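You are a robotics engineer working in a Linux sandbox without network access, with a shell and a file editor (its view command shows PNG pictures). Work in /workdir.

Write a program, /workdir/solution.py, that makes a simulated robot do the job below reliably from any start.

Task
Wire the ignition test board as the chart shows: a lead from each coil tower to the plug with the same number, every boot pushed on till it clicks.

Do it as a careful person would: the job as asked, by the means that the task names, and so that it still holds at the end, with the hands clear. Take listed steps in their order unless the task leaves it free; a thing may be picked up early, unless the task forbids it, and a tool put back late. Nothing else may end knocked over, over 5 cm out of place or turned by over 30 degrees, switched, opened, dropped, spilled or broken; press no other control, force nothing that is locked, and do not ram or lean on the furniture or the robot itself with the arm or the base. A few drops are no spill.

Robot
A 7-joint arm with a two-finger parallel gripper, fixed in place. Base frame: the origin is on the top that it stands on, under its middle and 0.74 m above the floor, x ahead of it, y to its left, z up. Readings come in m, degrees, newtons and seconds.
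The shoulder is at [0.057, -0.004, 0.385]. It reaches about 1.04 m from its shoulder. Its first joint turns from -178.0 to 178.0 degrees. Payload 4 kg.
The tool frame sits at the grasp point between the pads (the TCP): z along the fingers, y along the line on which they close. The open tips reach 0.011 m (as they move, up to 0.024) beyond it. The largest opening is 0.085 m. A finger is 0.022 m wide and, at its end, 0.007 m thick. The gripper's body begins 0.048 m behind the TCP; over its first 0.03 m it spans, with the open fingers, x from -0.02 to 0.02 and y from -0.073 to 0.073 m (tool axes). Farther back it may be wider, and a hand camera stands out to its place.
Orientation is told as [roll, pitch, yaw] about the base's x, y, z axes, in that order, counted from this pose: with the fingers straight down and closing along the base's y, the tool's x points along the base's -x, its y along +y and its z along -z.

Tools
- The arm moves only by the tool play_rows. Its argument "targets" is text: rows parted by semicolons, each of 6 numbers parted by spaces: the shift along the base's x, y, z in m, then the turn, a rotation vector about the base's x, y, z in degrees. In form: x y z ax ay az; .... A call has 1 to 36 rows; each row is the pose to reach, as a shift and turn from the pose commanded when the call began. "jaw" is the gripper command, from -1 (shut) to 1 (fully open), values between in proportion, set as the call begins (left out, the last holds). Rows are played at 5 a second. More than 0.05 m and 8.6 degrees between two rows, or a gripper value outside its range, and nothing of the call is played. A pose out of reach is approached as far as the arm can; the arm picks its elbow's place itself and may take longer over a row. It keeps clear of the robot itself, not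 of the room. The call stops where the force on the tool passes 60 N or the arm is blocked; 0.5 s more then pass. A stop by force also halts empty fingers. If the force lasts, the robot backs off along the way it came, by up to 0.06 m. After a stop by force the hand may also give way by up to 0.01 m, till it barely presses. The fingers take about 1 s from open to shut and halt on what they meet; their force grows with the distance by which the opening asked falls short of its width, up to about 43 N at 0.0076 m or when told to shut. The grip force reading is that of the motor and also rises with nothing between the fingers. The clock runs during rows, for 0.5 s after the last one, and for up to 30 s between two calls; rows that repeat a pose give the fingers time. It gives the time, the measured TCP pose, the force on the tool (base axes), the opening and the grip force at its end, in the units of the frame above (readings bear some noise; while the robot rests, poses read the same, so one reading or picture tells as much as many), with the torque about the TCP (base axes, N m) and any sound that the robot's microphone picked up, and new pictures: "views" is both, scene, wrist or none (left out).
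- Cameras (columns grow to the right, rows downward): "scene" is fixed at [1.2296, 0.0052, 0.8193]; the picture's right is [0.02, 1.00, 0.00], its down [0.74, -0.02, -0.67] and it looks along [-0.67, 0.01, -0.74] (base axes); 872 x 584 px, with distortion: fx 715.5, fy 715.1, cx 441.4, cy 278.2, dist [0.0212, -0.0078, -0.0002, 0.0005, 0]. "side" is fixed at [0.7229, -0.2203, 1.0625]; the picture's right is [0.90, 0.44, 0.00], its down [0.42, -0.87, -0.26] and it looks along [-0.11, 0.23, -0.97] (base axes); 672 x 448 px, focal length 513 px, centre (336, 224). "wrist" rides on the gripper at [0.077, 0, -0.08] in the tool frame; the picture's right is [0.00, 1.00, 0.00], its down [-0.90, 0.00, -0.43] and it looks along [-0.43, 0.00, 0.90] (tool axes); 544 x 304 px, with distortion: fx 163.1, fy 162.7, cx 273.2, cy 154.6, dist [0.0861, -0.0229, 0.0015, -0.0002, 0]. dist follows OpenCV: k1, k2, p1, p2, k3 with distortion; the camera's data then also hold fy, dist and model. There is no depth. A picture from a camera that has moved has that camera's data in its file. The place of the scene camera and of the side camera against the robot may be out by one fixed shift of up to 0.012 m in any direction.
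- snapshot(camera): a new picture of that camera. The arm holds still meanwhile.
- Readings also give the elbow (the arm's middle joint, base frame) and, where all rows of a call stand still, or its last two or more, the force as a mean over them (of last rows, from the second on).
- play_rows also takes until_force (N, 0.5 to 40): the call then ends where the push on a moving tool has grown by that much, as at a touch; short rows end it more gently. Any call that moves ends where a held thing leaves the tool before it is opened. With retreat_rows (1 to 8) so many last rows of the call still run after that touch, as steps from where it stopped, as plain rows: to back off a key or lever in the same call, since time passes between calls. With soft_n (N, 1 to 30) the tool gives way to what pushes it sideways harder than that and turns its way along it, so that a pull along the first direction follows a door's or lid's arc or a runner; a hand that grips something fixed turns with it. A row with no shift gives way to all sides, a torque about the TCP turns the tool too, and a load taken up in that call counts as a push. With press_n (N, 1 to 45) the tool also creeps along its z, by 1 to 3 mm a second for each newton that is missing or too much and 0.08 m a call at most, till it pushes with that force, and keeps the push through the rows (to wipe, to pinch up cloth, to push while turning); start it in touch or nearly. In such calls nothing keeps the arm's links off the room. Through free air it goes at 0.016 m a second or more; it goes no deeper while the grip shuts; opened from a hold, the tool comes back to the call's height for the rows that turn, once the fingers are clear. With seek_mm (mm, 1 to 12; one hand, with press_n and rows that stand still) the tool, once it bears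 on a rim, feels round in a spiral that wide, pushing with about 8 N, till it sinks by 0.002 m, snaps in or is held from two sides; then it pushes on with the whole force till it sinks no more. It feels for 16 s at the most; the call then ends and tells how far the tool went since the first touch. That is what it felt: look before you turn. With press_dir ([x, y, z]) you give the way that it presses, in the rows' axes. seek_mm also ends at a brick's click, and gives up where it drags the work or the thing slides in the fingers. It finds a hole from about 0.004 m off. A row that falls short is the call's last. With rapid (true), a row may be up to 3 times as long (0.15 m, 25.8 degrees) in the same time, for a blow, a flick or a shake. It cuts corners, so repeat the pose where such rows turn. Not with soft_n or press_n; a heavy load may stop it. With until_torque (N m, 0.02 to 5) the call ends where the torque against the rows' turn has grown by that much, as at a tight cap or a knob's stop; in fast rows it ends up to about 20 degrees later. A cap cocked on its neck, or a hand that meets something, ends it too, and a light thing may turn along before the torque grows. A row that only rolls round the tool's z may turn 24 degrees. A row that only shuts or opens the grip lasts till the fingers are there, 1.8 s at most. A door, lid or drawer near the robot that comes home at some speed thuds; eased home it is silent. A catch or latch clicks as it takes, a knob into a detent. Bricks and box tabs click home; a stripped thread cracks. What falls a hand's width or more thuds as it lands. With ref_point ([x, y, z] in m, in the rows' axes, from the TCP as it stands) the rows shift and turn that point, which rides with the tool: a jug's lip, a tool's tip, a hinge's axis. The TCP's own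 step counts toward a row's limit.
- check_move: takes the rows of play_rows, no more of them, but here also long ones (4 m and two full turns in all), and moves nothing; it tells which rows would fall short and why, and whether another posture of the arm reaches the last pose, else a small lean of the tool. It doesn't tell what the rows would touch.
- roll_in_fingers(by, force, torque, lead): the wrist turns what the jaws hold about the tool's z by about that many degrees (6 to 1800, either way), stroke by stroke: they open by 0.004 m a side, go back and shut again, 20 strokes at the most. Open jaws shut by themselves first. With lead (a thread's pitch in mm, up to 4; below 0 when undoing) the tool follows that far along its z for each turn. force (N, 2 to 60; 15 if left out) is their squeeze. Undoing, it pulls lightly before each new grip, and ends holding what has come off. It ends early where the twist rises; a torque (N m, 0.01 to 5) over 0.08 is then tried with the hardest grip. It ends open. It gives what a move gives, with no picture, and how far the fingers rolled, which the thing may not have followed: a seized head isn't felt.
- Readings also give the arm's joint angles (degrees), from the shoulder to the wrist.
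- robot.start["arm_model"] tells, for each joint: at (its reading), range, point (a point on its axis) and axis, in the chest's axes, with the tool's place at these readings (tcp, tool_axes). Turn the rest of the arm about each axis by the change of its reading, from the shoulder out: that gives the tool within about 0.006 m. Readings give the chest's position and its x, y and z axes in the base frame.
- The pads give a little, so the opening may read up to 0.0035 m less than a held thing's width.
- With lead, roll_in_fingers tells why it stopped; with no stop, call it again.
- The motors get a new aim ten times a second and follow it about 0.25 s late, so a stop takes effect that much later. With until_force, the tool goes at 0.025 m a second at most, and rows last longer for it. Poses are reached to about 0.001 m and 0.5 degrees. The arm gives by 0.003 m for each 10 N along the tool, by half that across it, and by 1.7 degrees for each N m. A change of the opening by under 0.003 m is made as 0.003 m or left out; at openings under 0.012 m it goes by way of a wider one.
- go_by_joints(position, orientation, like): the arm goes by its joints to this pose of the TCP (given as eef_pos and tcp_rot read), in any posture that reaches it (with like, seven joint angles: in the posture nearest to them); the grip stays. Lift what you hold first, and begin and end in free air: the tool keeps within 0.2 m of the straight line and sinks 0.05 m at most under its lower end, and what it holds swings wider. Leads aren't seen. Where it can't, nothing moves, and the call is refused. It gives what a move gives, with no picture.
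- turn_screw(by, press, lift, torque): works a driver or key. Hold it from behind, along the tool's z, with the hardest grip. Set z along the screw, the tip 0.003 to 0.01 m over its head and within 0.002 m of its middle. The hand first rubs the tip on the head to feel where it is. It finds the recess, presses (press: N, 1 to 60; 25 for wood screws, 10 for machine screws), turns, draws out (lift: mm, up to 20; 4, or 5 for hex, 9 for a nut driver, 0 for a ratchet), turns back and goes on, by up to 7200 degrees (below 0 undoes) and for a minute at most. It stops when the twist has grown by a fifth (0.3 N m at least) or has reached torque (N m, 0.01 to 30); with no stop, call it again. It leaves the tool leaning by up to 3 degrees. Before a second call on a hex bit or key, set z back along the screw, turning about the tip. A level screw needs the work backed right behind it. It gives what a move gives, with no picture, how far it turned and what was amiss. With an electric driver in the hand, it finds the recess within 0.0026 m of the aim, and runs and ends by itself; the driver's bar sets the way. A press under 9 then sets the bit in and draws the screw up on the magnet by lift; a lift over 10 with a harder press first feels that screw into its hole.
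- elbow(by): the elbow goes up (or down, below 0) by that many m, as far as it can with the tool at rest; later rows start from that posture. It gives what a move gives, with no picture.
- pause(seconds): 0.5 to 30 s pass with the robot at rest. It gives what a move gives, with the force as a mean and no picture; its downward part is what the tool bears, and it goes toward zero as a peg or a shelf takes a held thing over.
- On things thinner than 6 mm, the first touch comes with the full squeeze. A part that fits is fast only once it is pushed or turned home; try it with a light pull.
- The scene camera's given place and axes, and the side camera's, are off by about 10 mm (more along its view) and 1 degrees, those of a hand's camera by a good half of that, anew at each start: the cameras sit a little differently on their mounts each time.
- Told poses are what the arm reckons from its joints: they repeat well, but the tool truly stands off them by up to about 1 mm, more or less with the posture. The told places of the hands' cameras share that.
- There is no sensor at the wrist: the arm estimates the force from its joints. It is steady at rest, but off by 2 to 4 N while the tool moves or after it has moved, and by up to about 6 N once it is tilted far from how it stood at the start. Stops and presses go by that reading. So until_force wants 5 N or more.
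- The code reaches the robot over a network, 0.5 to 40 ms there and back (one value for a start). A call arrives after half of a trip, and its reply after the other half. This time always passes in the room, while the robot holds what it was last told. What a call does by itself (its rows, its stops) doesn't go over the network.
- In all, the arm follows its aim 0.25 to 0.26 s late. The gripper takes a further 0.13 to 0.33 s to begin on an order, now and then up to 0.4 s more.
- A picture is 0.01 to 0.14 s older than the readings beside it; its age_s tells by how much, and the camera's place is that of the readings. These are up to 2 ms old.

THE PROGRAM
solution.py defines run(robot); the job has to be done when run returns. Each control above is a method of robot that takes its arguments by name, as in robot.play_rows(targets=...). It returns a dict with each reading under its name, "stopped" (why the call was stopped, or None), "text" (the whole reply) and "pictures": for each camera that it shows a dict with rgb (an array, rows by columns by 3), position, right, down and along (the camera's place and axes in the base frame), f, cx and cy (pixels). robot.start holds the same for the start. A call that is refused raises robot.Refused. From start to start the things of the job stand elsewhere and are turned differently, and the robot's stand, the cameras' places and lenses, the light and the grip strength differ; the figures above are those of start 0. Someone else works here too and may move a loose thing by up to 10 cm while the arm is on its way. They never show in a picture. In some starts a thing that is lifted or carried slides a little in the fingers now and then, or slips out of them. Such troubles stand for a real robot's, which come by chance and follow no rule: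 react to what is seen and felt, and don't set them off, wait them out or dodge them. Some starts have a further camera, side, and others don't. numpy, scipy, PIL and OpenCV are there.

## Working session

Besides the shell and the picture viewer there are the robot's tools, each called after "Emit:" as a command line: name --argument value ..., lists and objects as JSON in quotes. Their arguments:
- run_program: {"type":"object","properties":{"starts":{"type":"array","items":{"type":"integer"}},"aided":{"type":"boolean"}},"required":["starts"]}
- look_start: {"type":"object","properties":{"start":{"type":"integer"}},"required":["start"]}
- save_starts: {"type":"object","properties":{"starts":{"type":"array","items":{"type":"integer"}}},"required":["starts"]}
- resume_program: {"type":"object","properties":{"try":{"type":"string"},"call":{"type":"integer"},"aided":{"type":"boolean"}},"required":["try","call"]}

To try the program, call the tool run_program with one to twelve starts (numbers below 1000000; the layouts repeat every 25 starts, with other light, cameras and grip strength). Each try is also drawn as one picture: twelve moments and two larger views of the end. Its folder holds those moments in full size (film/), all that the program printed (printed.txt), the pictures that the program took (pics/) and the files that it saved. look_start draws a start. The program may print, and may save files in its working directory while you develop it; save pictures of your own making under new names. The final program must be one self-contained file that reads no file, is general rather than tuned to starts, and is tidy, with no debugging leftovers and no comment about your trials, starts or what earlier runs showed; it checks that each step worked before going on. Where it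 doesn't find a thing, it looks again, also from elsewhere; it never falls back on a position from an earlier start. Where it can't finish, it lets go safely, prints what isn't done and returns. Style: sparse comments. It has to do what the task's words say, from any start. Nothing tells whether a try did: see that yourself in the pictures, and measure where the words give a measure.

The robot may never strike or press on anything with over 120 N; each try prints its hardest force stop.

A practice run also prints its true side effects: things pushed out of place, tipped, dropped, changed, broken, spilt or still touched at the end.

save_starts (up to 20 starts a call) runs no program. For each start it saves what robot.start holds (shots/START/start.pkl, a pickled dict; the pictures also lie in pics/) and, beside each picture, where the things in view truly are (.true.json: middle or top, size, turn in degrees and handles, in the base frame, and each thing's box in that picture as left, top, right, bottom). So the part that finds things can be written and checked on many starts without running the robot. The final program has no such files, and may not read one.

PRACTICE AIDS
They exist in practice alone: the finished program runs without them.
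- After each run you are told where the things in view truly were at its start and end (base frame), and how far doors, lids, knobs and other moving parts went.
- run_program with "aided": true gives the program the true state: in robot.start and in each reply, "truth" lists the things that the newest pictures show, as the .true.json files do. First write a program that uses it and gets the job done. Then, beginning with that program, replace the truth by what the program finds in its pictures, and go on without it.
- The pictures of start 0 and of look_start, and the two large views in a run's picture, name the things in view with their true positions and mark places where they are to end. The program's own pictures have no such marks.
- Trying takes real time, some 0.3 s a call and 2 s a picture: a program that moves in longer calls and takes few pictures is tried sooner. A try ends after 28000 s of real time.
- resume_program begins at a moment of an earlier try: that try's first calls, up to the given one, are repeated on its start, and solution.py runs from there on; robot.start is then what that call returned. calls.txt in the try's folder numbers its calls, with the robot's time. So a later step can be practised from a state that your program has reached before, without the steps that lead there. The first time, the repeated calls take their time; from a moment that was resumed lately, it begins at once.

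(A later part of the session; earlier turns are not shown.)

View /workdir/view/m0.png

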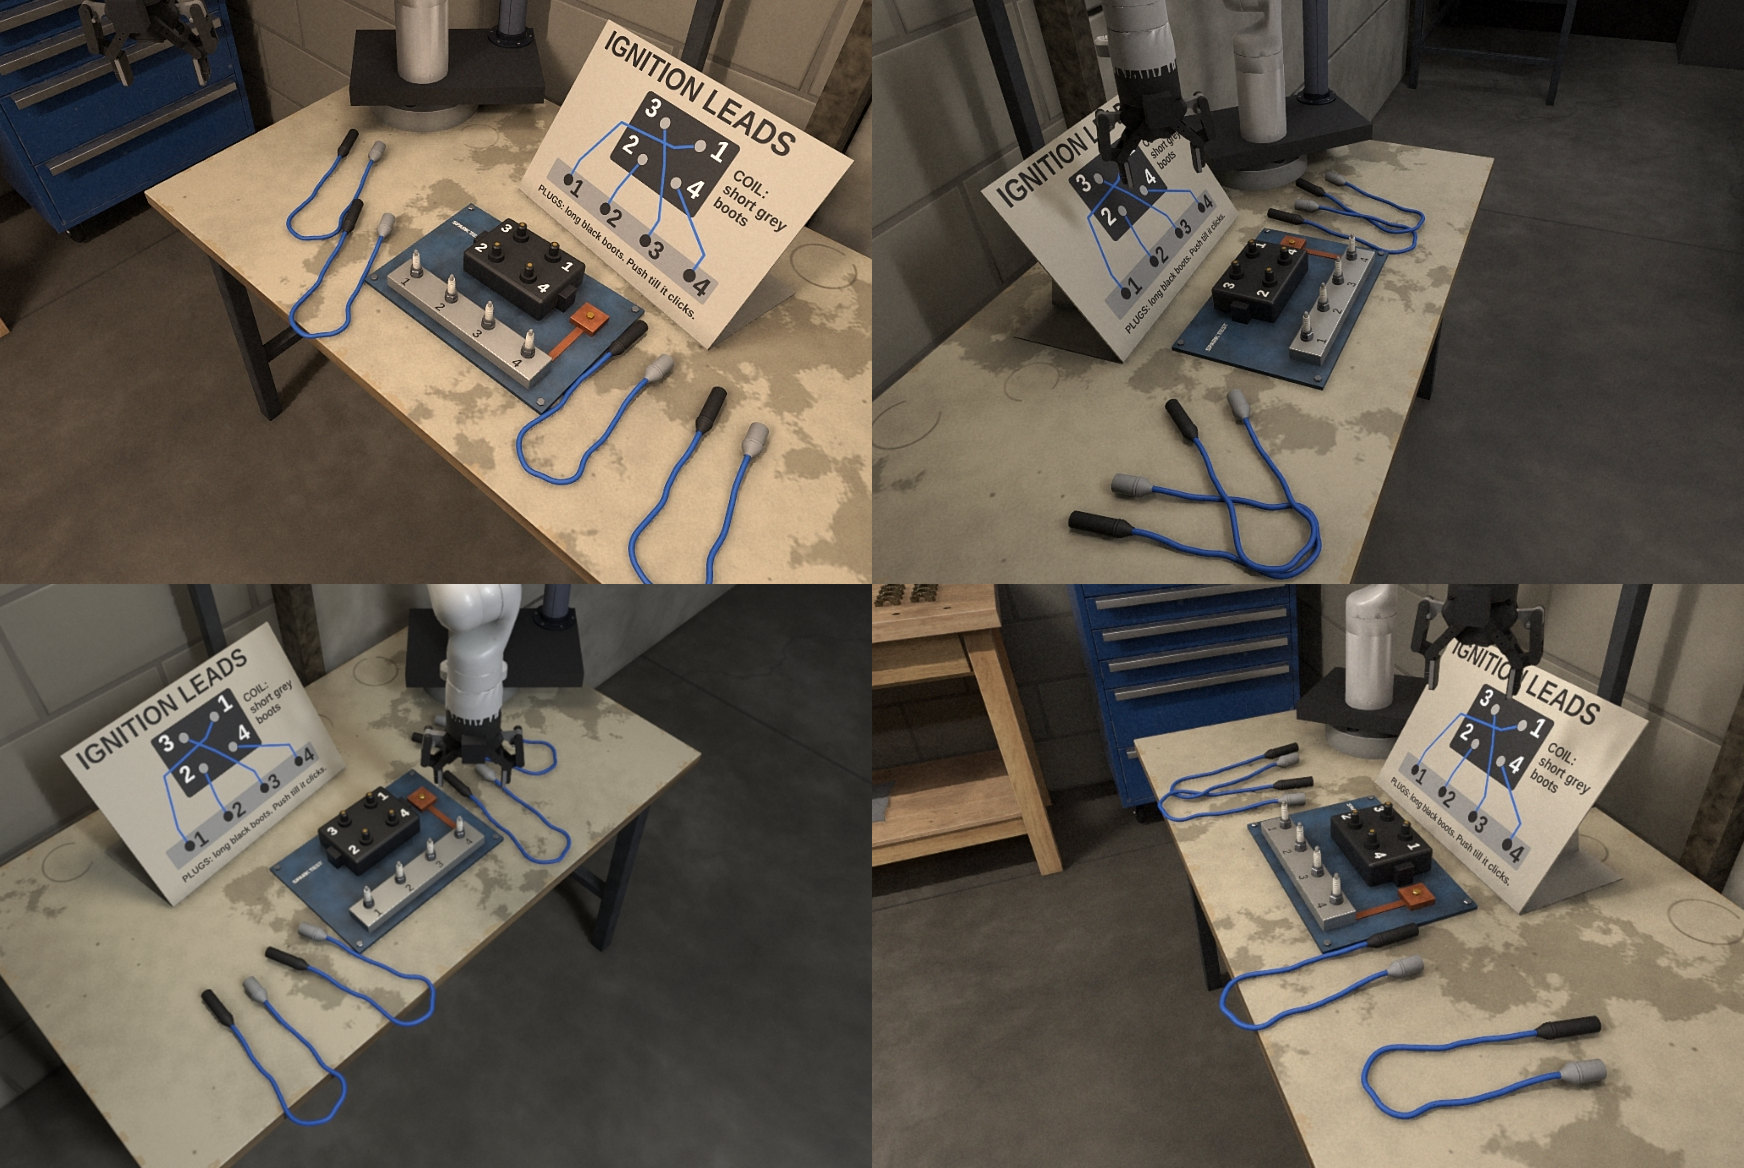

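View /workdir/view/m1.png

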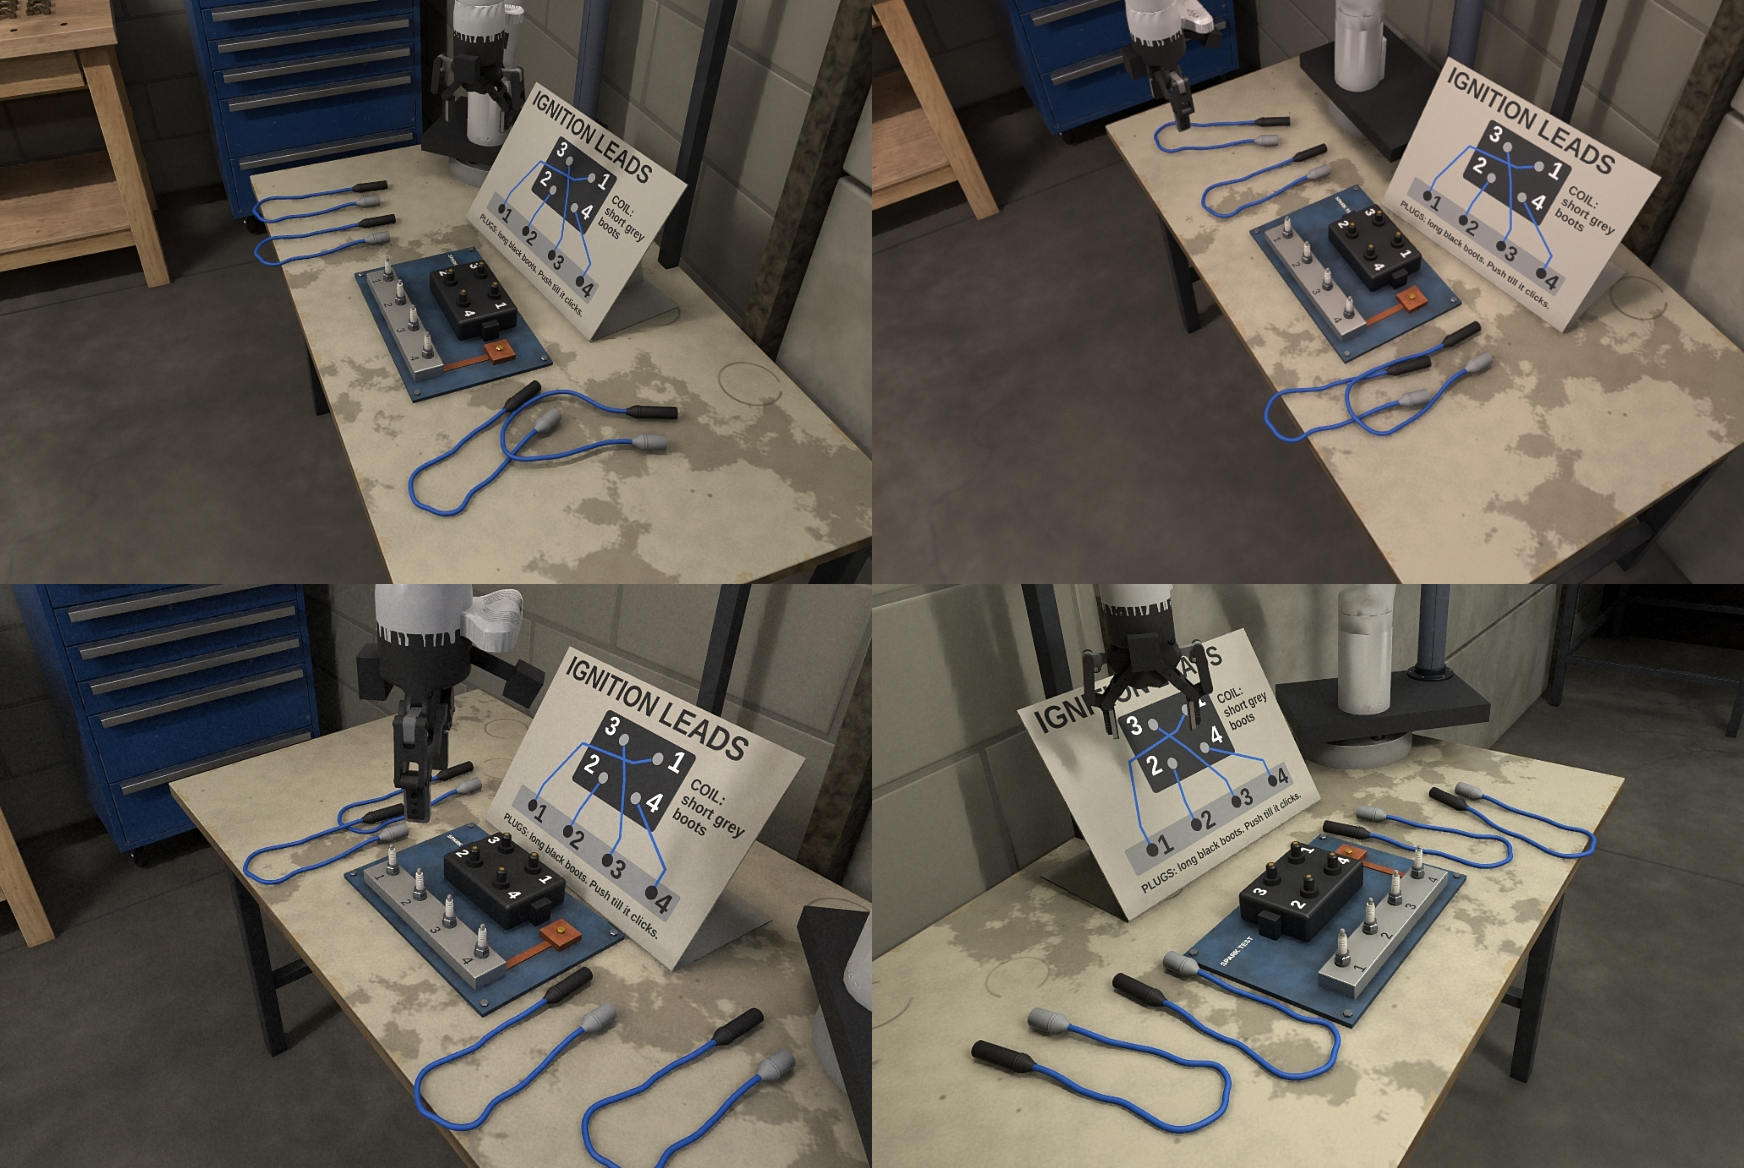

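View /workdir/view/m2.png

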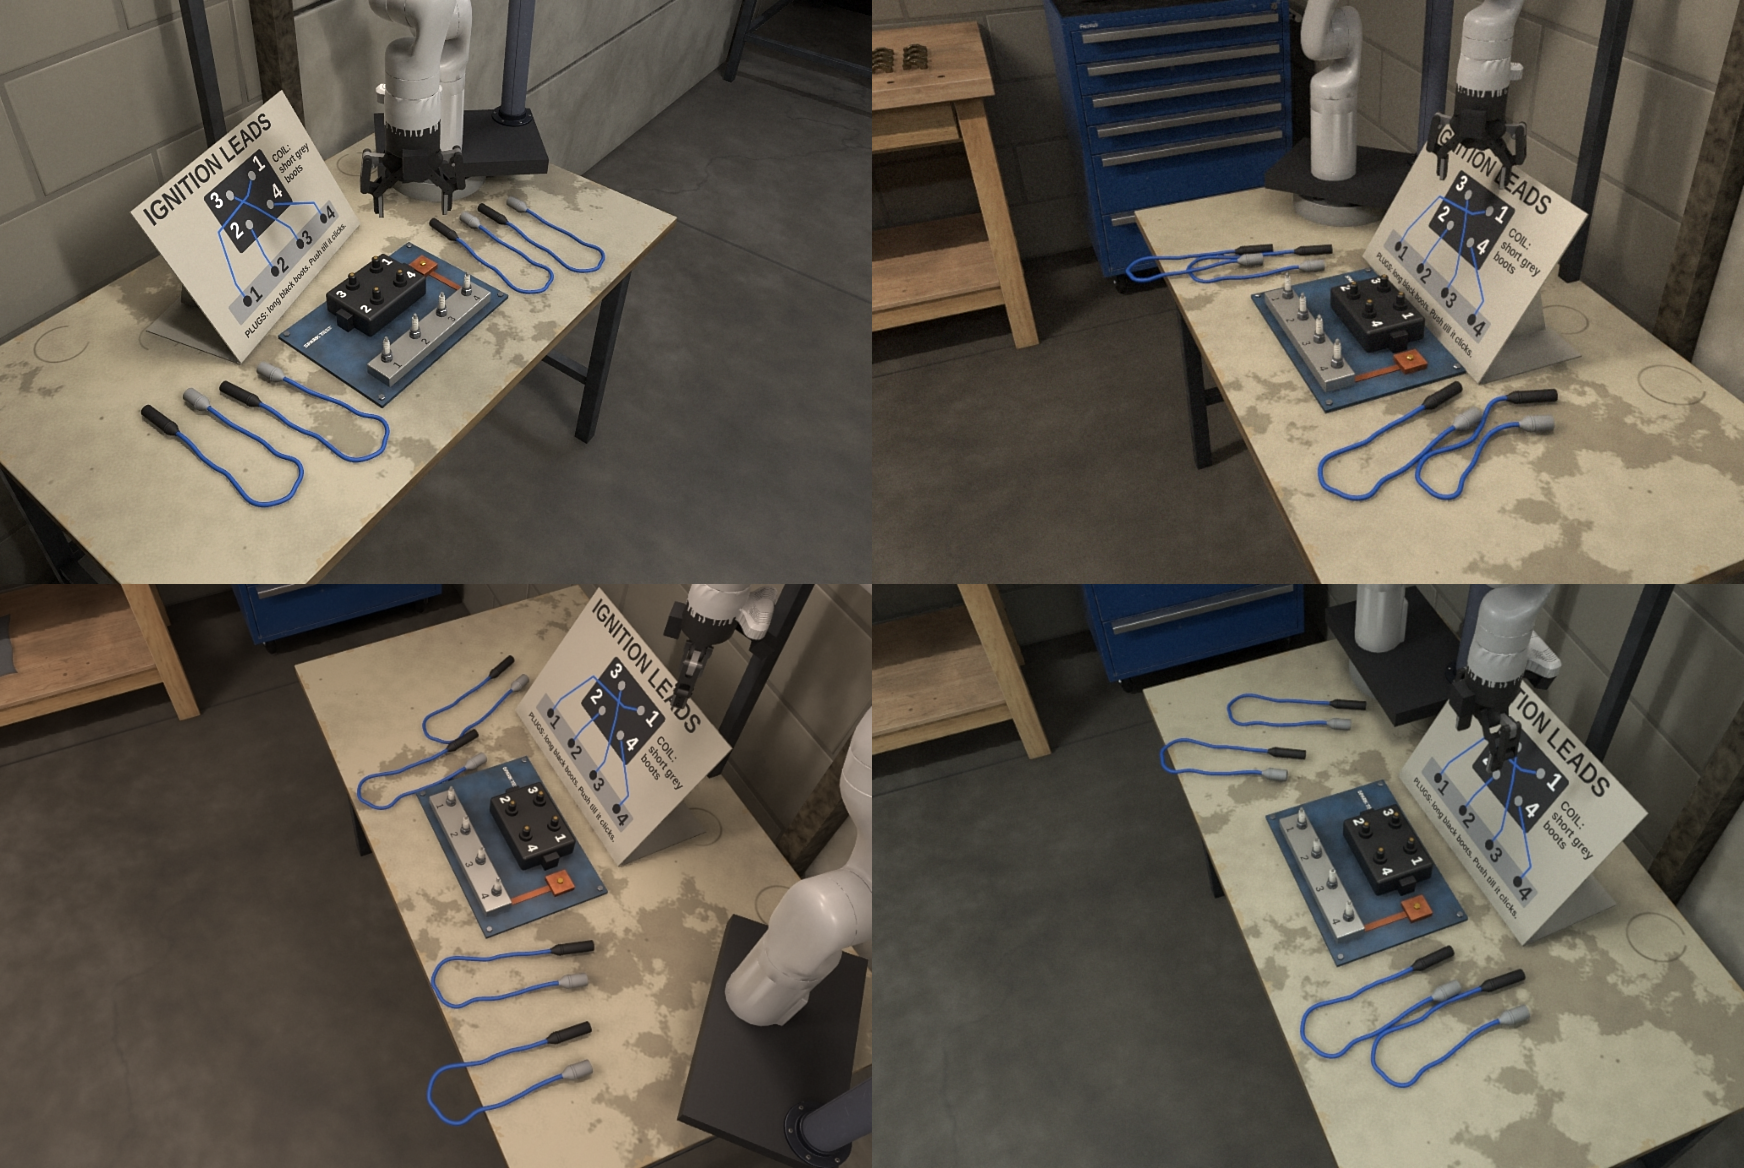

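View /workdir/view/m3.png

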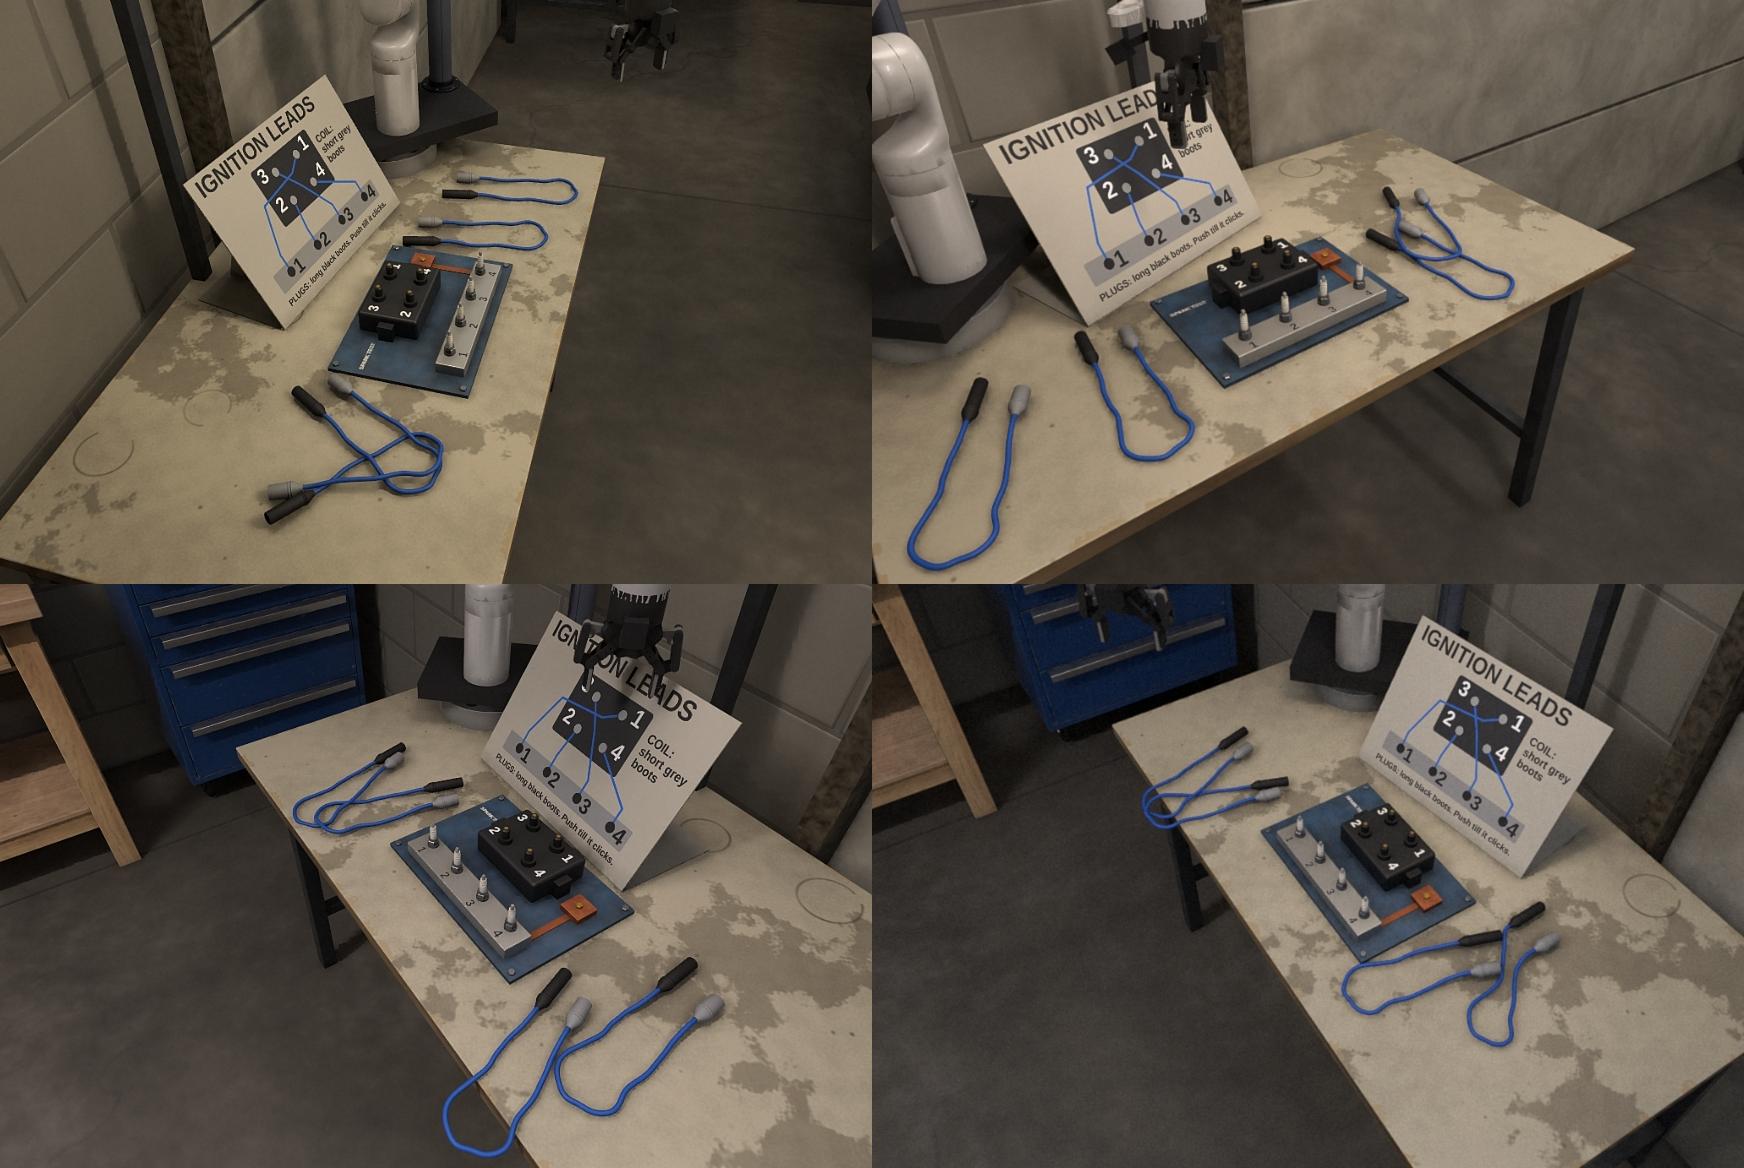

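View /workdir/view/m4.png

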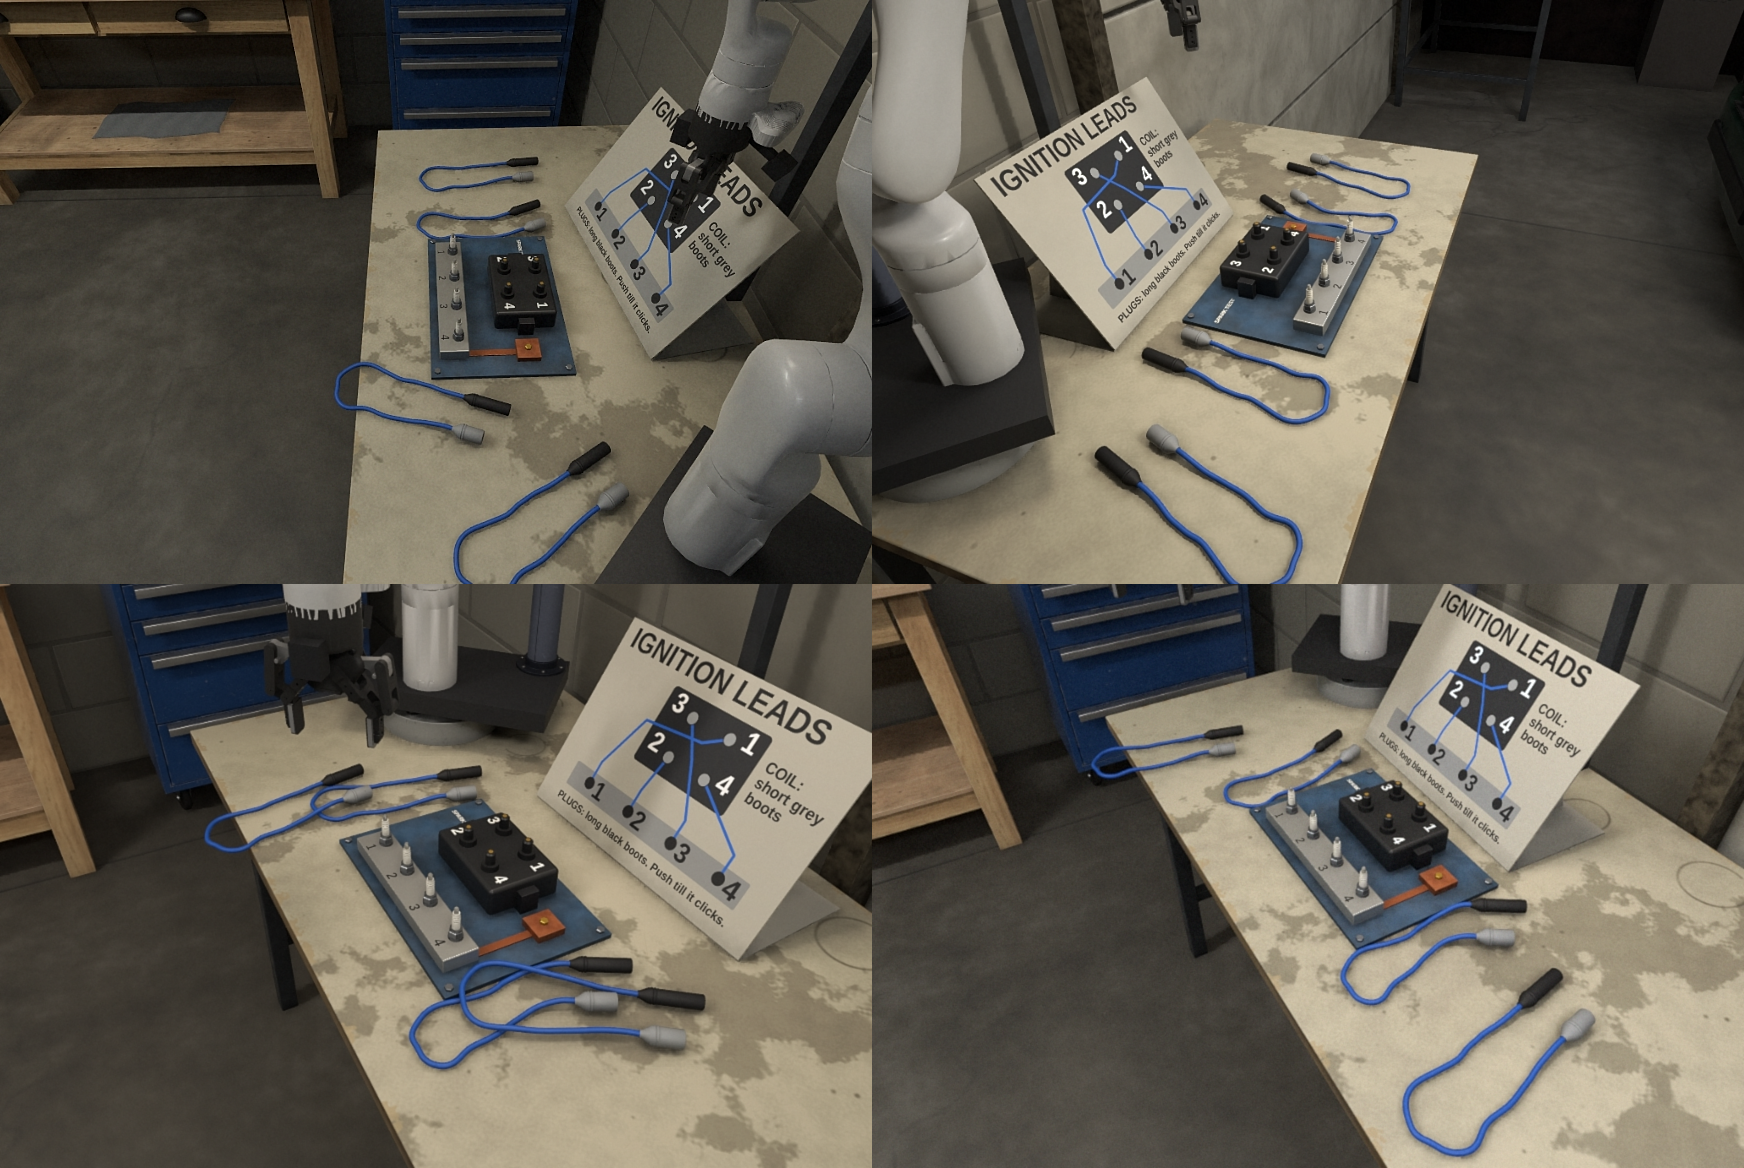

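```bash
cd /workdir
python3 -c "
import json,numpy as np
for i in range(20):
    T={}
    for c in ['scene','side']:
        for t in json.load(open(f'shots/{i}/pics/000_{c}.true.json'))['things']:
            if 'boot' in t['name']: T[tuple(t['centre'])]=t
            elif 'lead' not in t['name']: print('OTHER',t)
    print(i,' '.join('%s r%.2f z%d t%d|'%(t['name'][0],np.hypot(t['centre'][0]-.06,t['centre'][1]),t['centre'][2]*1000,t['tilt']) for t in T.values()), set(tuple(t['size']) for t in T.values()))
"
python3 -c "
import cv2
a=cv2.imread('shots/6/pics/000_scene.png')[0:260,330:570]; b=cv2.imread('shots/18/pics/000_scene.png')[0:200,230:470]
c=cv2.imread('shots/18/pics/000_scene.png')[200:430,330:620]
import numpy as np
a=cv2.resize(a,None,fx=2.6,fy=2.6,interpolation=cv2.INTER_CUBIC);c=cv2.resize(c,(850,676),interpolation=cv2.INTER_CUBIC)
a=(255*(a/255.)**.6).astype('uint8')
cv2.imwrite('view/a.png',np.hstack([a,c]))"
```

```text
0 l r0.17 z9 t90| s r0.15 z11 t90| l r0.32 z9 t90| s r0.33 z11 t90| l r0.62 z9 t90| s r0.68 z11 t90| l r0.76 z9 t90| s r0.82 z11 t90| {(0.022, 0.021, 0.048), (0.019, 0.018, 0.075)}
OTHER {'name': 'wiring chart', 'centre': [0.268, -0.316, 0.133], 'size': [0.42, 0.193, 0.265], 'yaw': 137.0, 'tilt': 0, 'foot_top_z': [0.0, 0.265], 'box': [107, 94, 367, 365]}
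OTHER {'name': 'wiring chart', 'centre': [0.268, -0.316, 0.133], 'size': [0.42, 0.193, 0.265], 'yaw': 137.0, 'tilt': 0, 'foot_top_z': [0.0, 0.265], 'box': [351, 0, 563, 167]}
1 l r0.82 z9 t90| s r0.77 z11 t90| l r0.67 z10 t88| s r0.64 z11 t90| l r0.18 z9 t90| s r0.16 z12 t86| l r0.11 z9 t90| s r0.15 z11 t90| {(0.022, 0.021, 0.048), (0.019, 0.018, 0.075)}
2 l r0.83 z9 t90| s r0.78 z11 t90| l r0.71 z9 t90| s r0.65 z11 t90| l r0.27 z9 t90| s r0.24 z11 t90| l r0.17 z9 t90| s r0.11 z11 t90| {(0.022, 0.021, 0.048), (0.019, 0.018, 0.075)}
OTHER {'name': 'wiring chart', 'centre': [0.269, 0.283, 0.133], 'size': [0.42, 0.193, 0.265], 'yaw': 48.0, 'tilt': 0, 'foot_top_z': [0.0, 0.265], 'box': [503, 53, 778, 332]}
OTHER {'name': 'wiring chart', 'centre': [0.269, 0.283, 0.133], 'size': [0.42, 0.193, 0.265], 'yaw': 48.0, 'tilt': 0, 'foot_top_z': [0.0, 0.265], 'box': [124, 0, 354, 159]}
3 l r0.18 z9 t90| s r0.18 z11 t89| l r0.22 z9 t90| s r0.27 z11 t90| l r0.58 z9 t90| s r0.64 z11 t90| l r0.76 z9 t90| s r0.82 z11 t90| {(0.022, 0.021, 0.048), (0.019, 0.018, 0.075)}
OTHER {'name': 'wiring chart', 'centre': [0.28, 0.247, 0.133], 'size': [0.42, 0.193, 0.265], 'yaw': 53.0, 'tilt': 0, 'foot_top_z': [0.0, 0.265], 'box': [466, 82, 689, 342]}
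OTHER {'name': 'wiring chart', 'centre': [0.28, 0.247, 0.133], 'size': [0.42, 0.193, 0.265], 'yaw': 53.0, 'tilt': 0, 'foot_top_z': [0.0, 0.265], 'box': [135, 211, 272, 371]}
4 l r0.26 z9 t90| s r0.28 z11 t90| l r0.29 z9 t90| s r0.33 z11 t90| l r0.67 z9 t90| s r0.72 z11 t90| l r0.73 z9 t90| s r0.78 z11 t91| {(0.022, 0.021, 0.048), (0.019, 0.018, 0.075)}
5 l r0.18 z9 t90| s r0.21 z11 t90| l r0.16 z9 t90| s r0.20 z11 t90| l r0.64 z9 t90| s r0.70 z11 t90| l r0.60 z9 t90| s r0.66 z11 t90| {(0.022, 0.021, 0.048), (0.019, 0.018, 0.075)}
6 l r0.78 z9 t90| s r0.72 z11 t90| l r0.75 z10 t89| s r0.70 z11 t90| l r0.33 z9 t90| s r0.30 z11 t90| l r0.14 z9 t90| s r0.11 z11 t90| {(0.022, 0.021, 0.048), (0.019, 0.018, 0.075)}
OTHER {'name': 'wiring chart', 'centre': [0.258, -0.342, 0.133], 'size': [0.42, 0.193, 0.265], 'yaw': 128.0, 'tilt': 0, 'foot_top_z': [0.0, 0.265], 'box': [144, 44, 449, 340]}
OTHER {'name': 'wiring chart', 'centre': [0.258, -0.342, 0.133], 'size': [0.42, 0.193, 0.265], 'yaw': 128.0, 'tilt': 0, 'foot_top_z': [0.0, 0.265], 'box': [329, 0, 573, 146]}
7 l r0.85 z9 t90| s r0.79 z11 t90| l r0.71 z9 t90| s r0.65 z11 t90| l r0.28 z9 t90| s r0.23 z11 t90| l r0.23 z9 t90| s r0.24 z11 t90| {(0.022, 0.021, 0.048), (0.019, 0.018, 0.075)}
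OTHER {'name': 'wiring chart', 'centre': [0.315, -0.356, 0.133], 'size': [0.42, 0.193, 0.265], 'yaw': 151.0, 'tilt': 0, 'foot_top_z': [0.0, 0.265], 'box': [129, 89, 360, 365]}
OTHER {'name': 'wiring chart', 'centre': [0.315, -0.356, 0.133], 'size': [0.42, 0.193, 0.265], 'yaw': 151.0, 'tilt': 0, 'foot_top_z': [0.0, 0.265], 'box': [300, 1, 490, 120]}
8 l r0.77 z9 t90| s r0.71 z11 t90| l r0.67 z9 t90| s r0.61 z11 t90| l r0.16 z9 t90| s r0.14 z11 t90| l r0.15 z9 t90| s r0.18 z11 t90| {(0.022, 0.021, 0.048), (0.019, 0.018, 0.075)}
OTHER {'name': 'wiring chart', 'centre': [0.293, 0.334, 0.133], 'size': [0.42, 0.193, 0.265], 'yaw': 44.0, 'tilt': 0, 'foot_top_z': [0.0, 0.265], 'box': [490, 124, 717, 386]}
OTHER {'name': 'wiring chart', 'centre': [0.293, 0.334, 0.133], 'size': [0.42, 0.193, 0.265], 'yaw': 44.0, 'tilt': 0, 'foot_top_z': [0.0, 0.265], 'box': [231, 0, 478, 153]}
9 l r0.23 z9 t90| s r0.26 z12 t87| l r0.17 z9 t90| s r0.23 z11 t90| l r0.63 z9 t90| s r0.69 z11 t90| l r0.67 z9 t90| s r0.72 z11 t90| {(0.022, 0.021, 0.048), (0.019, 0.018, 0.075)}
OTHER {'name': 'wiring chart', 'centre': [0.404, -0.423, 0.133], 'size': [0.42, 0.193, 0.265], 'yaw': 137.0, 'tilt': 0, 'foot_top_z': [0.0, 0.265], 'box': [515, 3, 733, 283]}
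OTHER {'name': 'wiring chart', 'centre': [0.404, -0.423, 0.133], 'size': [0.42, 0.193, 0.265], 'yaw': 137.0, 'tilt': 0, 'foot_top_z': [0.0, 0.265], 'box': [135, 40, 344, 203]}
10 l r0.87 z9 t90| s r0.81 z11 t90| l r0.73 z9 t90| s r0.67 z11 t90| l r0.28 z9 t90| s r0.27 z11 t90| l r0.28 z9 t90| s r0.28 z11 t90| {(0.022, 0.021, 0.048), (0.019, 0.018, 0.075)}
OTHER {'name': 'wiring chart', 'centre': [0.03, 0.483, 0.133], 'size': [0.42, 0.193, 0.265], 'yaw': 94.0, 'tilt': 0, 'foot_top_z': [0.0, 0.265], 'box': [526, 95, 777, 363]}
OTHER {'name': 'wiring chart', 'centre': [0.03, 0.483, 0.133], 'size': [0.42, 0.193, 0.265], 'yaw': 94.0, 'tilt': 0, 'foot_top_z': [0.0, 0.265], 'box': [316, 0, 557, 138]}
11 l r0.11 z9 t90| s r0.17 z11 t90| l r0.30 z9 t90| s r0.36 z11 t90| l r0.70 z9 t90| s r0.76 z11 t90| l r0.75 z9 t90| s r0.82 z11 t90| {(0.022, 0.021, 0.048), (0.019, 0.018, 0.075)}
12 l r0.90 z13 t98| s r0.87 z11 t90| l r0.71 z10 t88| s r0.67 z12 t87| l r0.29 z9 t90| s r0.24 z11 t90| l r0.19 z9 t90| s r0.17 z11 t90| {(0.022, 0.021, 0.048), (0.019, 0.018, 0.075)}
OTHER {'name': 'wiring chart', 'centre': [0.254, 0.238, 0.133], 'size': [0.42, 0.193, 0.265], 'yaw': 63.0, 'tilt': 0, 'foot_top_z': [0.0, 0.265], 'box': [110, 81, 390, 328]}
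OTHER {'name': 'wiring chart', 'centre': [0.254, 0.238, 0.133], 'size': [0.42, 0.193, 0.265], 'yaw': 63.0, 'tilt': 0, 'foot_top_z': [0.0, 0.265], 'box': [160, 36, 358, 195]}
13 l r0.20 z9 t90| s r0.24 z11 t90| l r0.22 z9 t90| s r0.27 z11 t90| l r0.69 z9 t90| s r0.75 z11 t90| l r0.78 z9 t90| s r0.83 z11 t91| {(0.022, 0.021, 0.048), (0.019, 0.018, 0.075)}
OTHER {'name': 'wiring chart', 'centre': [0.299, 0.228, 0.133], 'size': [0.42, 0.193, 0.265], 'yaw': 42.0, 'tilt': 0, 'foot_top_z': [0.0, 0.265], 'box': [480, 26, 743, 309]}
OTHER {'name': 'wiring chart', 'centre': [0.299, 0.228, 0.133], 'size': [0.42, 0.193, 0.265], 'yaw': 42.0, 'tilt': 0, 'foot_top_z': [0.0, 0.265], 'box': [162, 0, 415, 155]}
14 l r0.24 z9 t90| s r0.25 z12 t87| l r0.26 z9 t90| s r0.31 z11 t90| l r0.70 z9 t90| s r0.74 z11 t90| l r0.72 z9 t90| s r0.78 z11 t90| {(0.022, 0.021, 0.048), (0.019, 0.018, 0.075)}
15 l r0.30 z9 t90| s r0.30 z12 t87| l r0.33 z9 t90| s r0.36 z11 t90| l r0.67 z9 t90| s r0.72 z11 t90| l r0.65 z9 t90| s r0.71 z11 t90| {(0.022, 0.021, 0.048), (0.019, 0.018, 0.075)}
OTHER {'name': 'wiring chart', 'centre': [0.36, -0.459, 0.133], 'size': [0.42, 0.193, 0.265], 'yaw': 145.0, 'tilt': 0, 'foot_top_z': [0.0, 0.265], 'box': [565, 87, 801, 361]}
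OTHER {'name': 'wiring chart', 'centre': [0.36, -0.459, 0.133], 'size': [0.42, 0.193, 0.265], 'yaw': 145.0, 'tilt': 0, 'foot_top_z': [0.0, 0.265], 'box': [297, 0, 495, 124]}
16 l r0.89 z9 t90| s r0.83 z11 t90| l r0.73 z9 t90| s r0.66 z11 t90| l r0.33 z9 t90| s r0.32 z11 t90| l r0.16 z9 t90| s r0.11 z11 t90| {(0.022, 0.021, 0.048), (0.019, 0.018, 0.075)}
OTHER {'name': 'wiring chart', 'centre': [0.287, 0.274, 0.133], 'size': [0.42, 0.193, 0.265], 'yaw': 46.0, 'tilt': 0, 'foot_top_z': [0.0, 0.265], 'box': [101, 76, 362, 353]}
OTHER {'name': 'wiring chart', 'centre': [0.287, 0.274, 0.133], 'size': [0.42, 0.193, 0.265], 'yaw': 46.0, 'tilt': 0, 'foot_top_z': [0.0, 0.265], 'box': [282, 0, 491, 142]}
17 l r0.20 z9 t90| s r0.23 z11 t90| l r0.21 z9 t90| s r0.27 z11 t90| l r0.63 z9 t90| s r0.68 z11 t90| l r0.79 z9 t90| s r0.85 z11 t90| {(0.022, 0.021, 0.048), (0.019, 0.018, 0.075)}
18 l r0.22 z9 t90| s r0.25 z12 t88| l r0.16 z9 t90| s r0.22 z11 t90| l r0.62 z9 t90| s r0.67 z11 t90| l r0.70 z9 t90| s r0.74 z11 t90| {(0.022, 0.021, 0.048), (0.019, 0.018, 0.075)}
19 l r0.31 z9 t90| s r0.34 z11 t90| l r0.20 z9 t90| s r0.24 z11 t90| l r0.63 z9 t90| s r0.68 z11 t90| l r0.77 z9 t90| s r0.83 z11 t90| {(0.022, 0.021, 0.048), (0.019, 0.018, 0.075)}
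```

View /workdir/view/a.png

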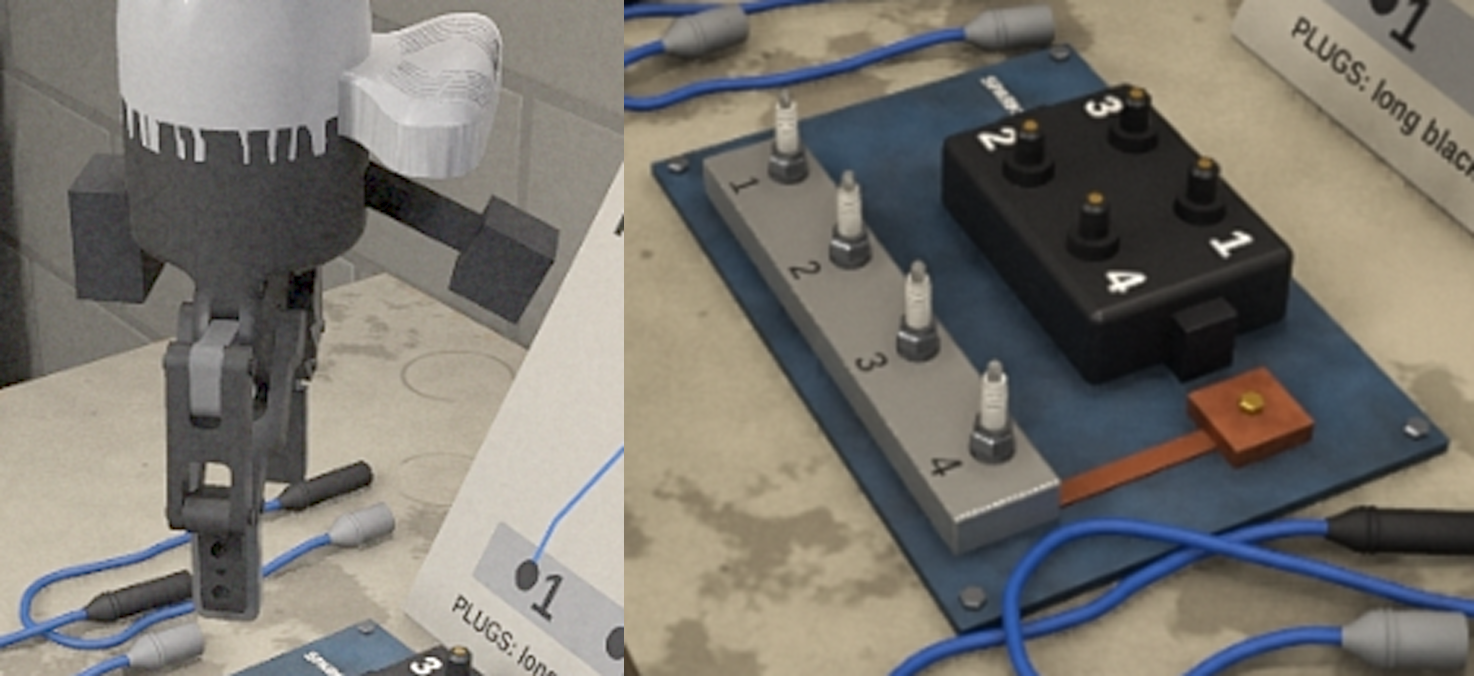

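```bash
cd /workdir; mkdir -p dev; cat > dev/base0.py <<'E'
import numpy as np, cv2, pickle, time, os, sys
from scipy.spatial.transform import Rotation as Rot
R0 = np.diag([-1.0, 1.0, -1.0])
Z = np.array([0, 0, 1.0])
def unit(v):
    v = np.asarray(v, float); return v / np.linalg.norm(v)
def rot_of(rpy): return Rot.from_euler('xyz', rpy, degrees=True).as_matrix() @ R0
def rpy_of(R): return Rot.from_matrix(R @ R0.T).as_euler('xyz', degrees=True)
def frame(z, x):
    z = unit(z); x = unit(x - z * (z @ x)); return np.column_stack([x, np.cross(z, x), z])
def project(cam, P):
    P = np.atleast_2d(P) - cam['position']
    z = P @ cam['along']; x = P @ cam['right'] / z; y = P @ cam['down'] / z
    k = cam.get('dist', np.zeros(5)); r2 = x * x + y * y
    g = 1 + k[0] * r2 + k[1] * r2 ** 2 + k[4] * r2 ** 3
    xd = x * g + 2 * k[2] * x * y + k[3] * (r2 + 2 * x * x); yd = y * g + k[2] * (r2 + 2 * y * y) + 2 * k[3] * x * y
    return np.column_stack([cam['cx'] + cam['f'] * xd, cam['cy'] + cam.get('fy', cam['f']) * yd])
def rays(cam, uv):
    K = np.array([[cam['f'], 0, cam['cx']], [0, cam.get('fy', cam['f']), cam['cy']], [0, 0, 1]])
    n = cv2.undistortPointsIter(np.array(uv, float).reshape(-1, 1, 2), K, np.array(cam.get('dist', np.zeros(5)), float), None, None, (3, 50, 1e-9)).reshape(-1, 2)
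    return n[:, :1] * cam['right'] + n[:, 1:] * cam['down'] + cam['along']
def on_plane(cam, uv, z):
    d = rays(cam, uv); return cam['position'] + d * ((z - cam['position'][2]) / d[:, 2:])
class Arm:
    def __init__(s, robot):
        s.r = robot; s.last = robot.start; s.p = np.array(s.last['eef_pos']); s.R = rot_of(s.last['tcp_rot']); s.log = []
    def note(s, r, tag=''):
        s.last = r
        print(tag, 'stop', r['stopped'], 'pos', r.get('eef_pos'), 'rot', r.get('tcp_rot'), 'F', r.get('contact_force'), 'T', r.get('ft_torque'), 'w', r.get('grip_width'), 'q', r.get('joint angles'), r.get('sound', ''))
    def rows(s, poses):
        return '; '.join(' '.join('%.5f' % v for v in np.r_[p - s.p, Rot.from_matrix(R @ s.R.T).as_rotvec(degrees=True)]) for p, R in poses)
    def move(s, p=None, R=None, step=0.04, turn=7.0, hold=0, tag='', **kw):
        p = s.p if p is None else np.array(p, float); R = s.R if R is None else R
        rv = Rot.from_matrix(R @ s.R.T).as_rotvec()
        n = int(max(1, np.ceil(np.linalg.norm(p - s.p) / step), np.ceil(np.degrees(np.linalg.norm(rv)) / turn)))
        poses = [(s.p + (p - s.p) * i / n, Rot.from_rotvec(rv * i / n).as_matrix() @ s.R) for i in range(1, n + 1)] + [(p, R)] * hold
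        for i in range(0, len(poses), 36):
            r = s.r.play_rows(targets=s.rows(poses[i:i + 36]), **kw)
            s.p, s.R = poses[i:i + 36][-1]
            s.note(r, tag)
            if r['stopped'] or 'press_n' in kw or np.linalg.norm(np.array(r['eef_pos']) - s.p) > 0.01:
                print(r['text']); s.p = np.array(r['eef_pos']); s.R = rot_of(r['tcp_rot']); break
        return r
    def snap(s, cam):
        r = s.r.snapshot(camera=cam); s.log.append(r); return r
E
cat > dev/e1.py <<'E'
def run(robot):
    print(os.getcwd(), os.listdir('.'), os.path.exists('/workdir/dev'), sys.version, os.cpu_count(), dir(robot))
    a = Arm(robot)
    cam = robot.start['pictures']['scene']
    C = on_plane(cam, [(279,339),(410,243),(508,295),(384,406)], 0.006)
    print(C)
    c = C.mean(0); ex = unit(C[1]-C[0]+C[2]-C[3]); ey = np.cross(Z, ex)
    print(c, ex, ey)
    def look(campos, target, xdir):
        al = unit(target - campos); xd = unit(xdir - al*(al@xdir))
        z = 0.903*al + 0.43*xd; x = -0.43*al + 0.903*xd
        R = frame(z, x); p = campos - R @ np.array([0.077,0,-0.08])
        a.move(p, R, tag='look'); r = a.snap('wrist'); return r
    a.move(c + [0,0,0.3])
    r = look(c + [0,0,0.30], c + 0.03*ex*0 , -np.array([1.,0,0]))
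    print(r['text'], r.keys())
    look(c + [0,0,0.22], c, ex)
    look(c + [0,0,0.22] + 0.08*ex, c, ex)
    look(c + [0,0,0.22] + 0.16*ex, c, ex)
    look(c + [0,0,0.22] + 0.08*ex-0.08*ey, c, unit(ex-ey))
    look(c + [0,0,0.22] - 0.08*ey, c, -ey)
    look(c + [0,0,0.18] - 0.16*ey, c, -ey)
    look(c + [0,0,0.18] - 0.16*ey+0.07*ex, c+0.07*ex, -ey)
    look(c + [0,0,0.18] - 0.16*ey-0.07*ex, c-0.07*ex, -ey)
    look(c + [0,0,0.13] - 0.19*ey, c+[0,0,0.05], -ey)
    look(c + [0,0,0.20] - 0.12*ey, c, -ey)
    look(c + [0,0,0.22] - 0.08*ex-0.08*ey, c, unit(-ex-ey))
    look(c + [0,0,0.22] - 0.12*ex-0.02*ey, c, unit(-ex-0.3*ey))
    a.move(jaw=-0.5, hold=6); a.snap('wrist')
    a.snap('scene')
    pickle.dump(a.log, open('log.pkl','wb'))
E
cat dev/base0.py dev/e1.py > solution.py
```

```text
(no output)
```

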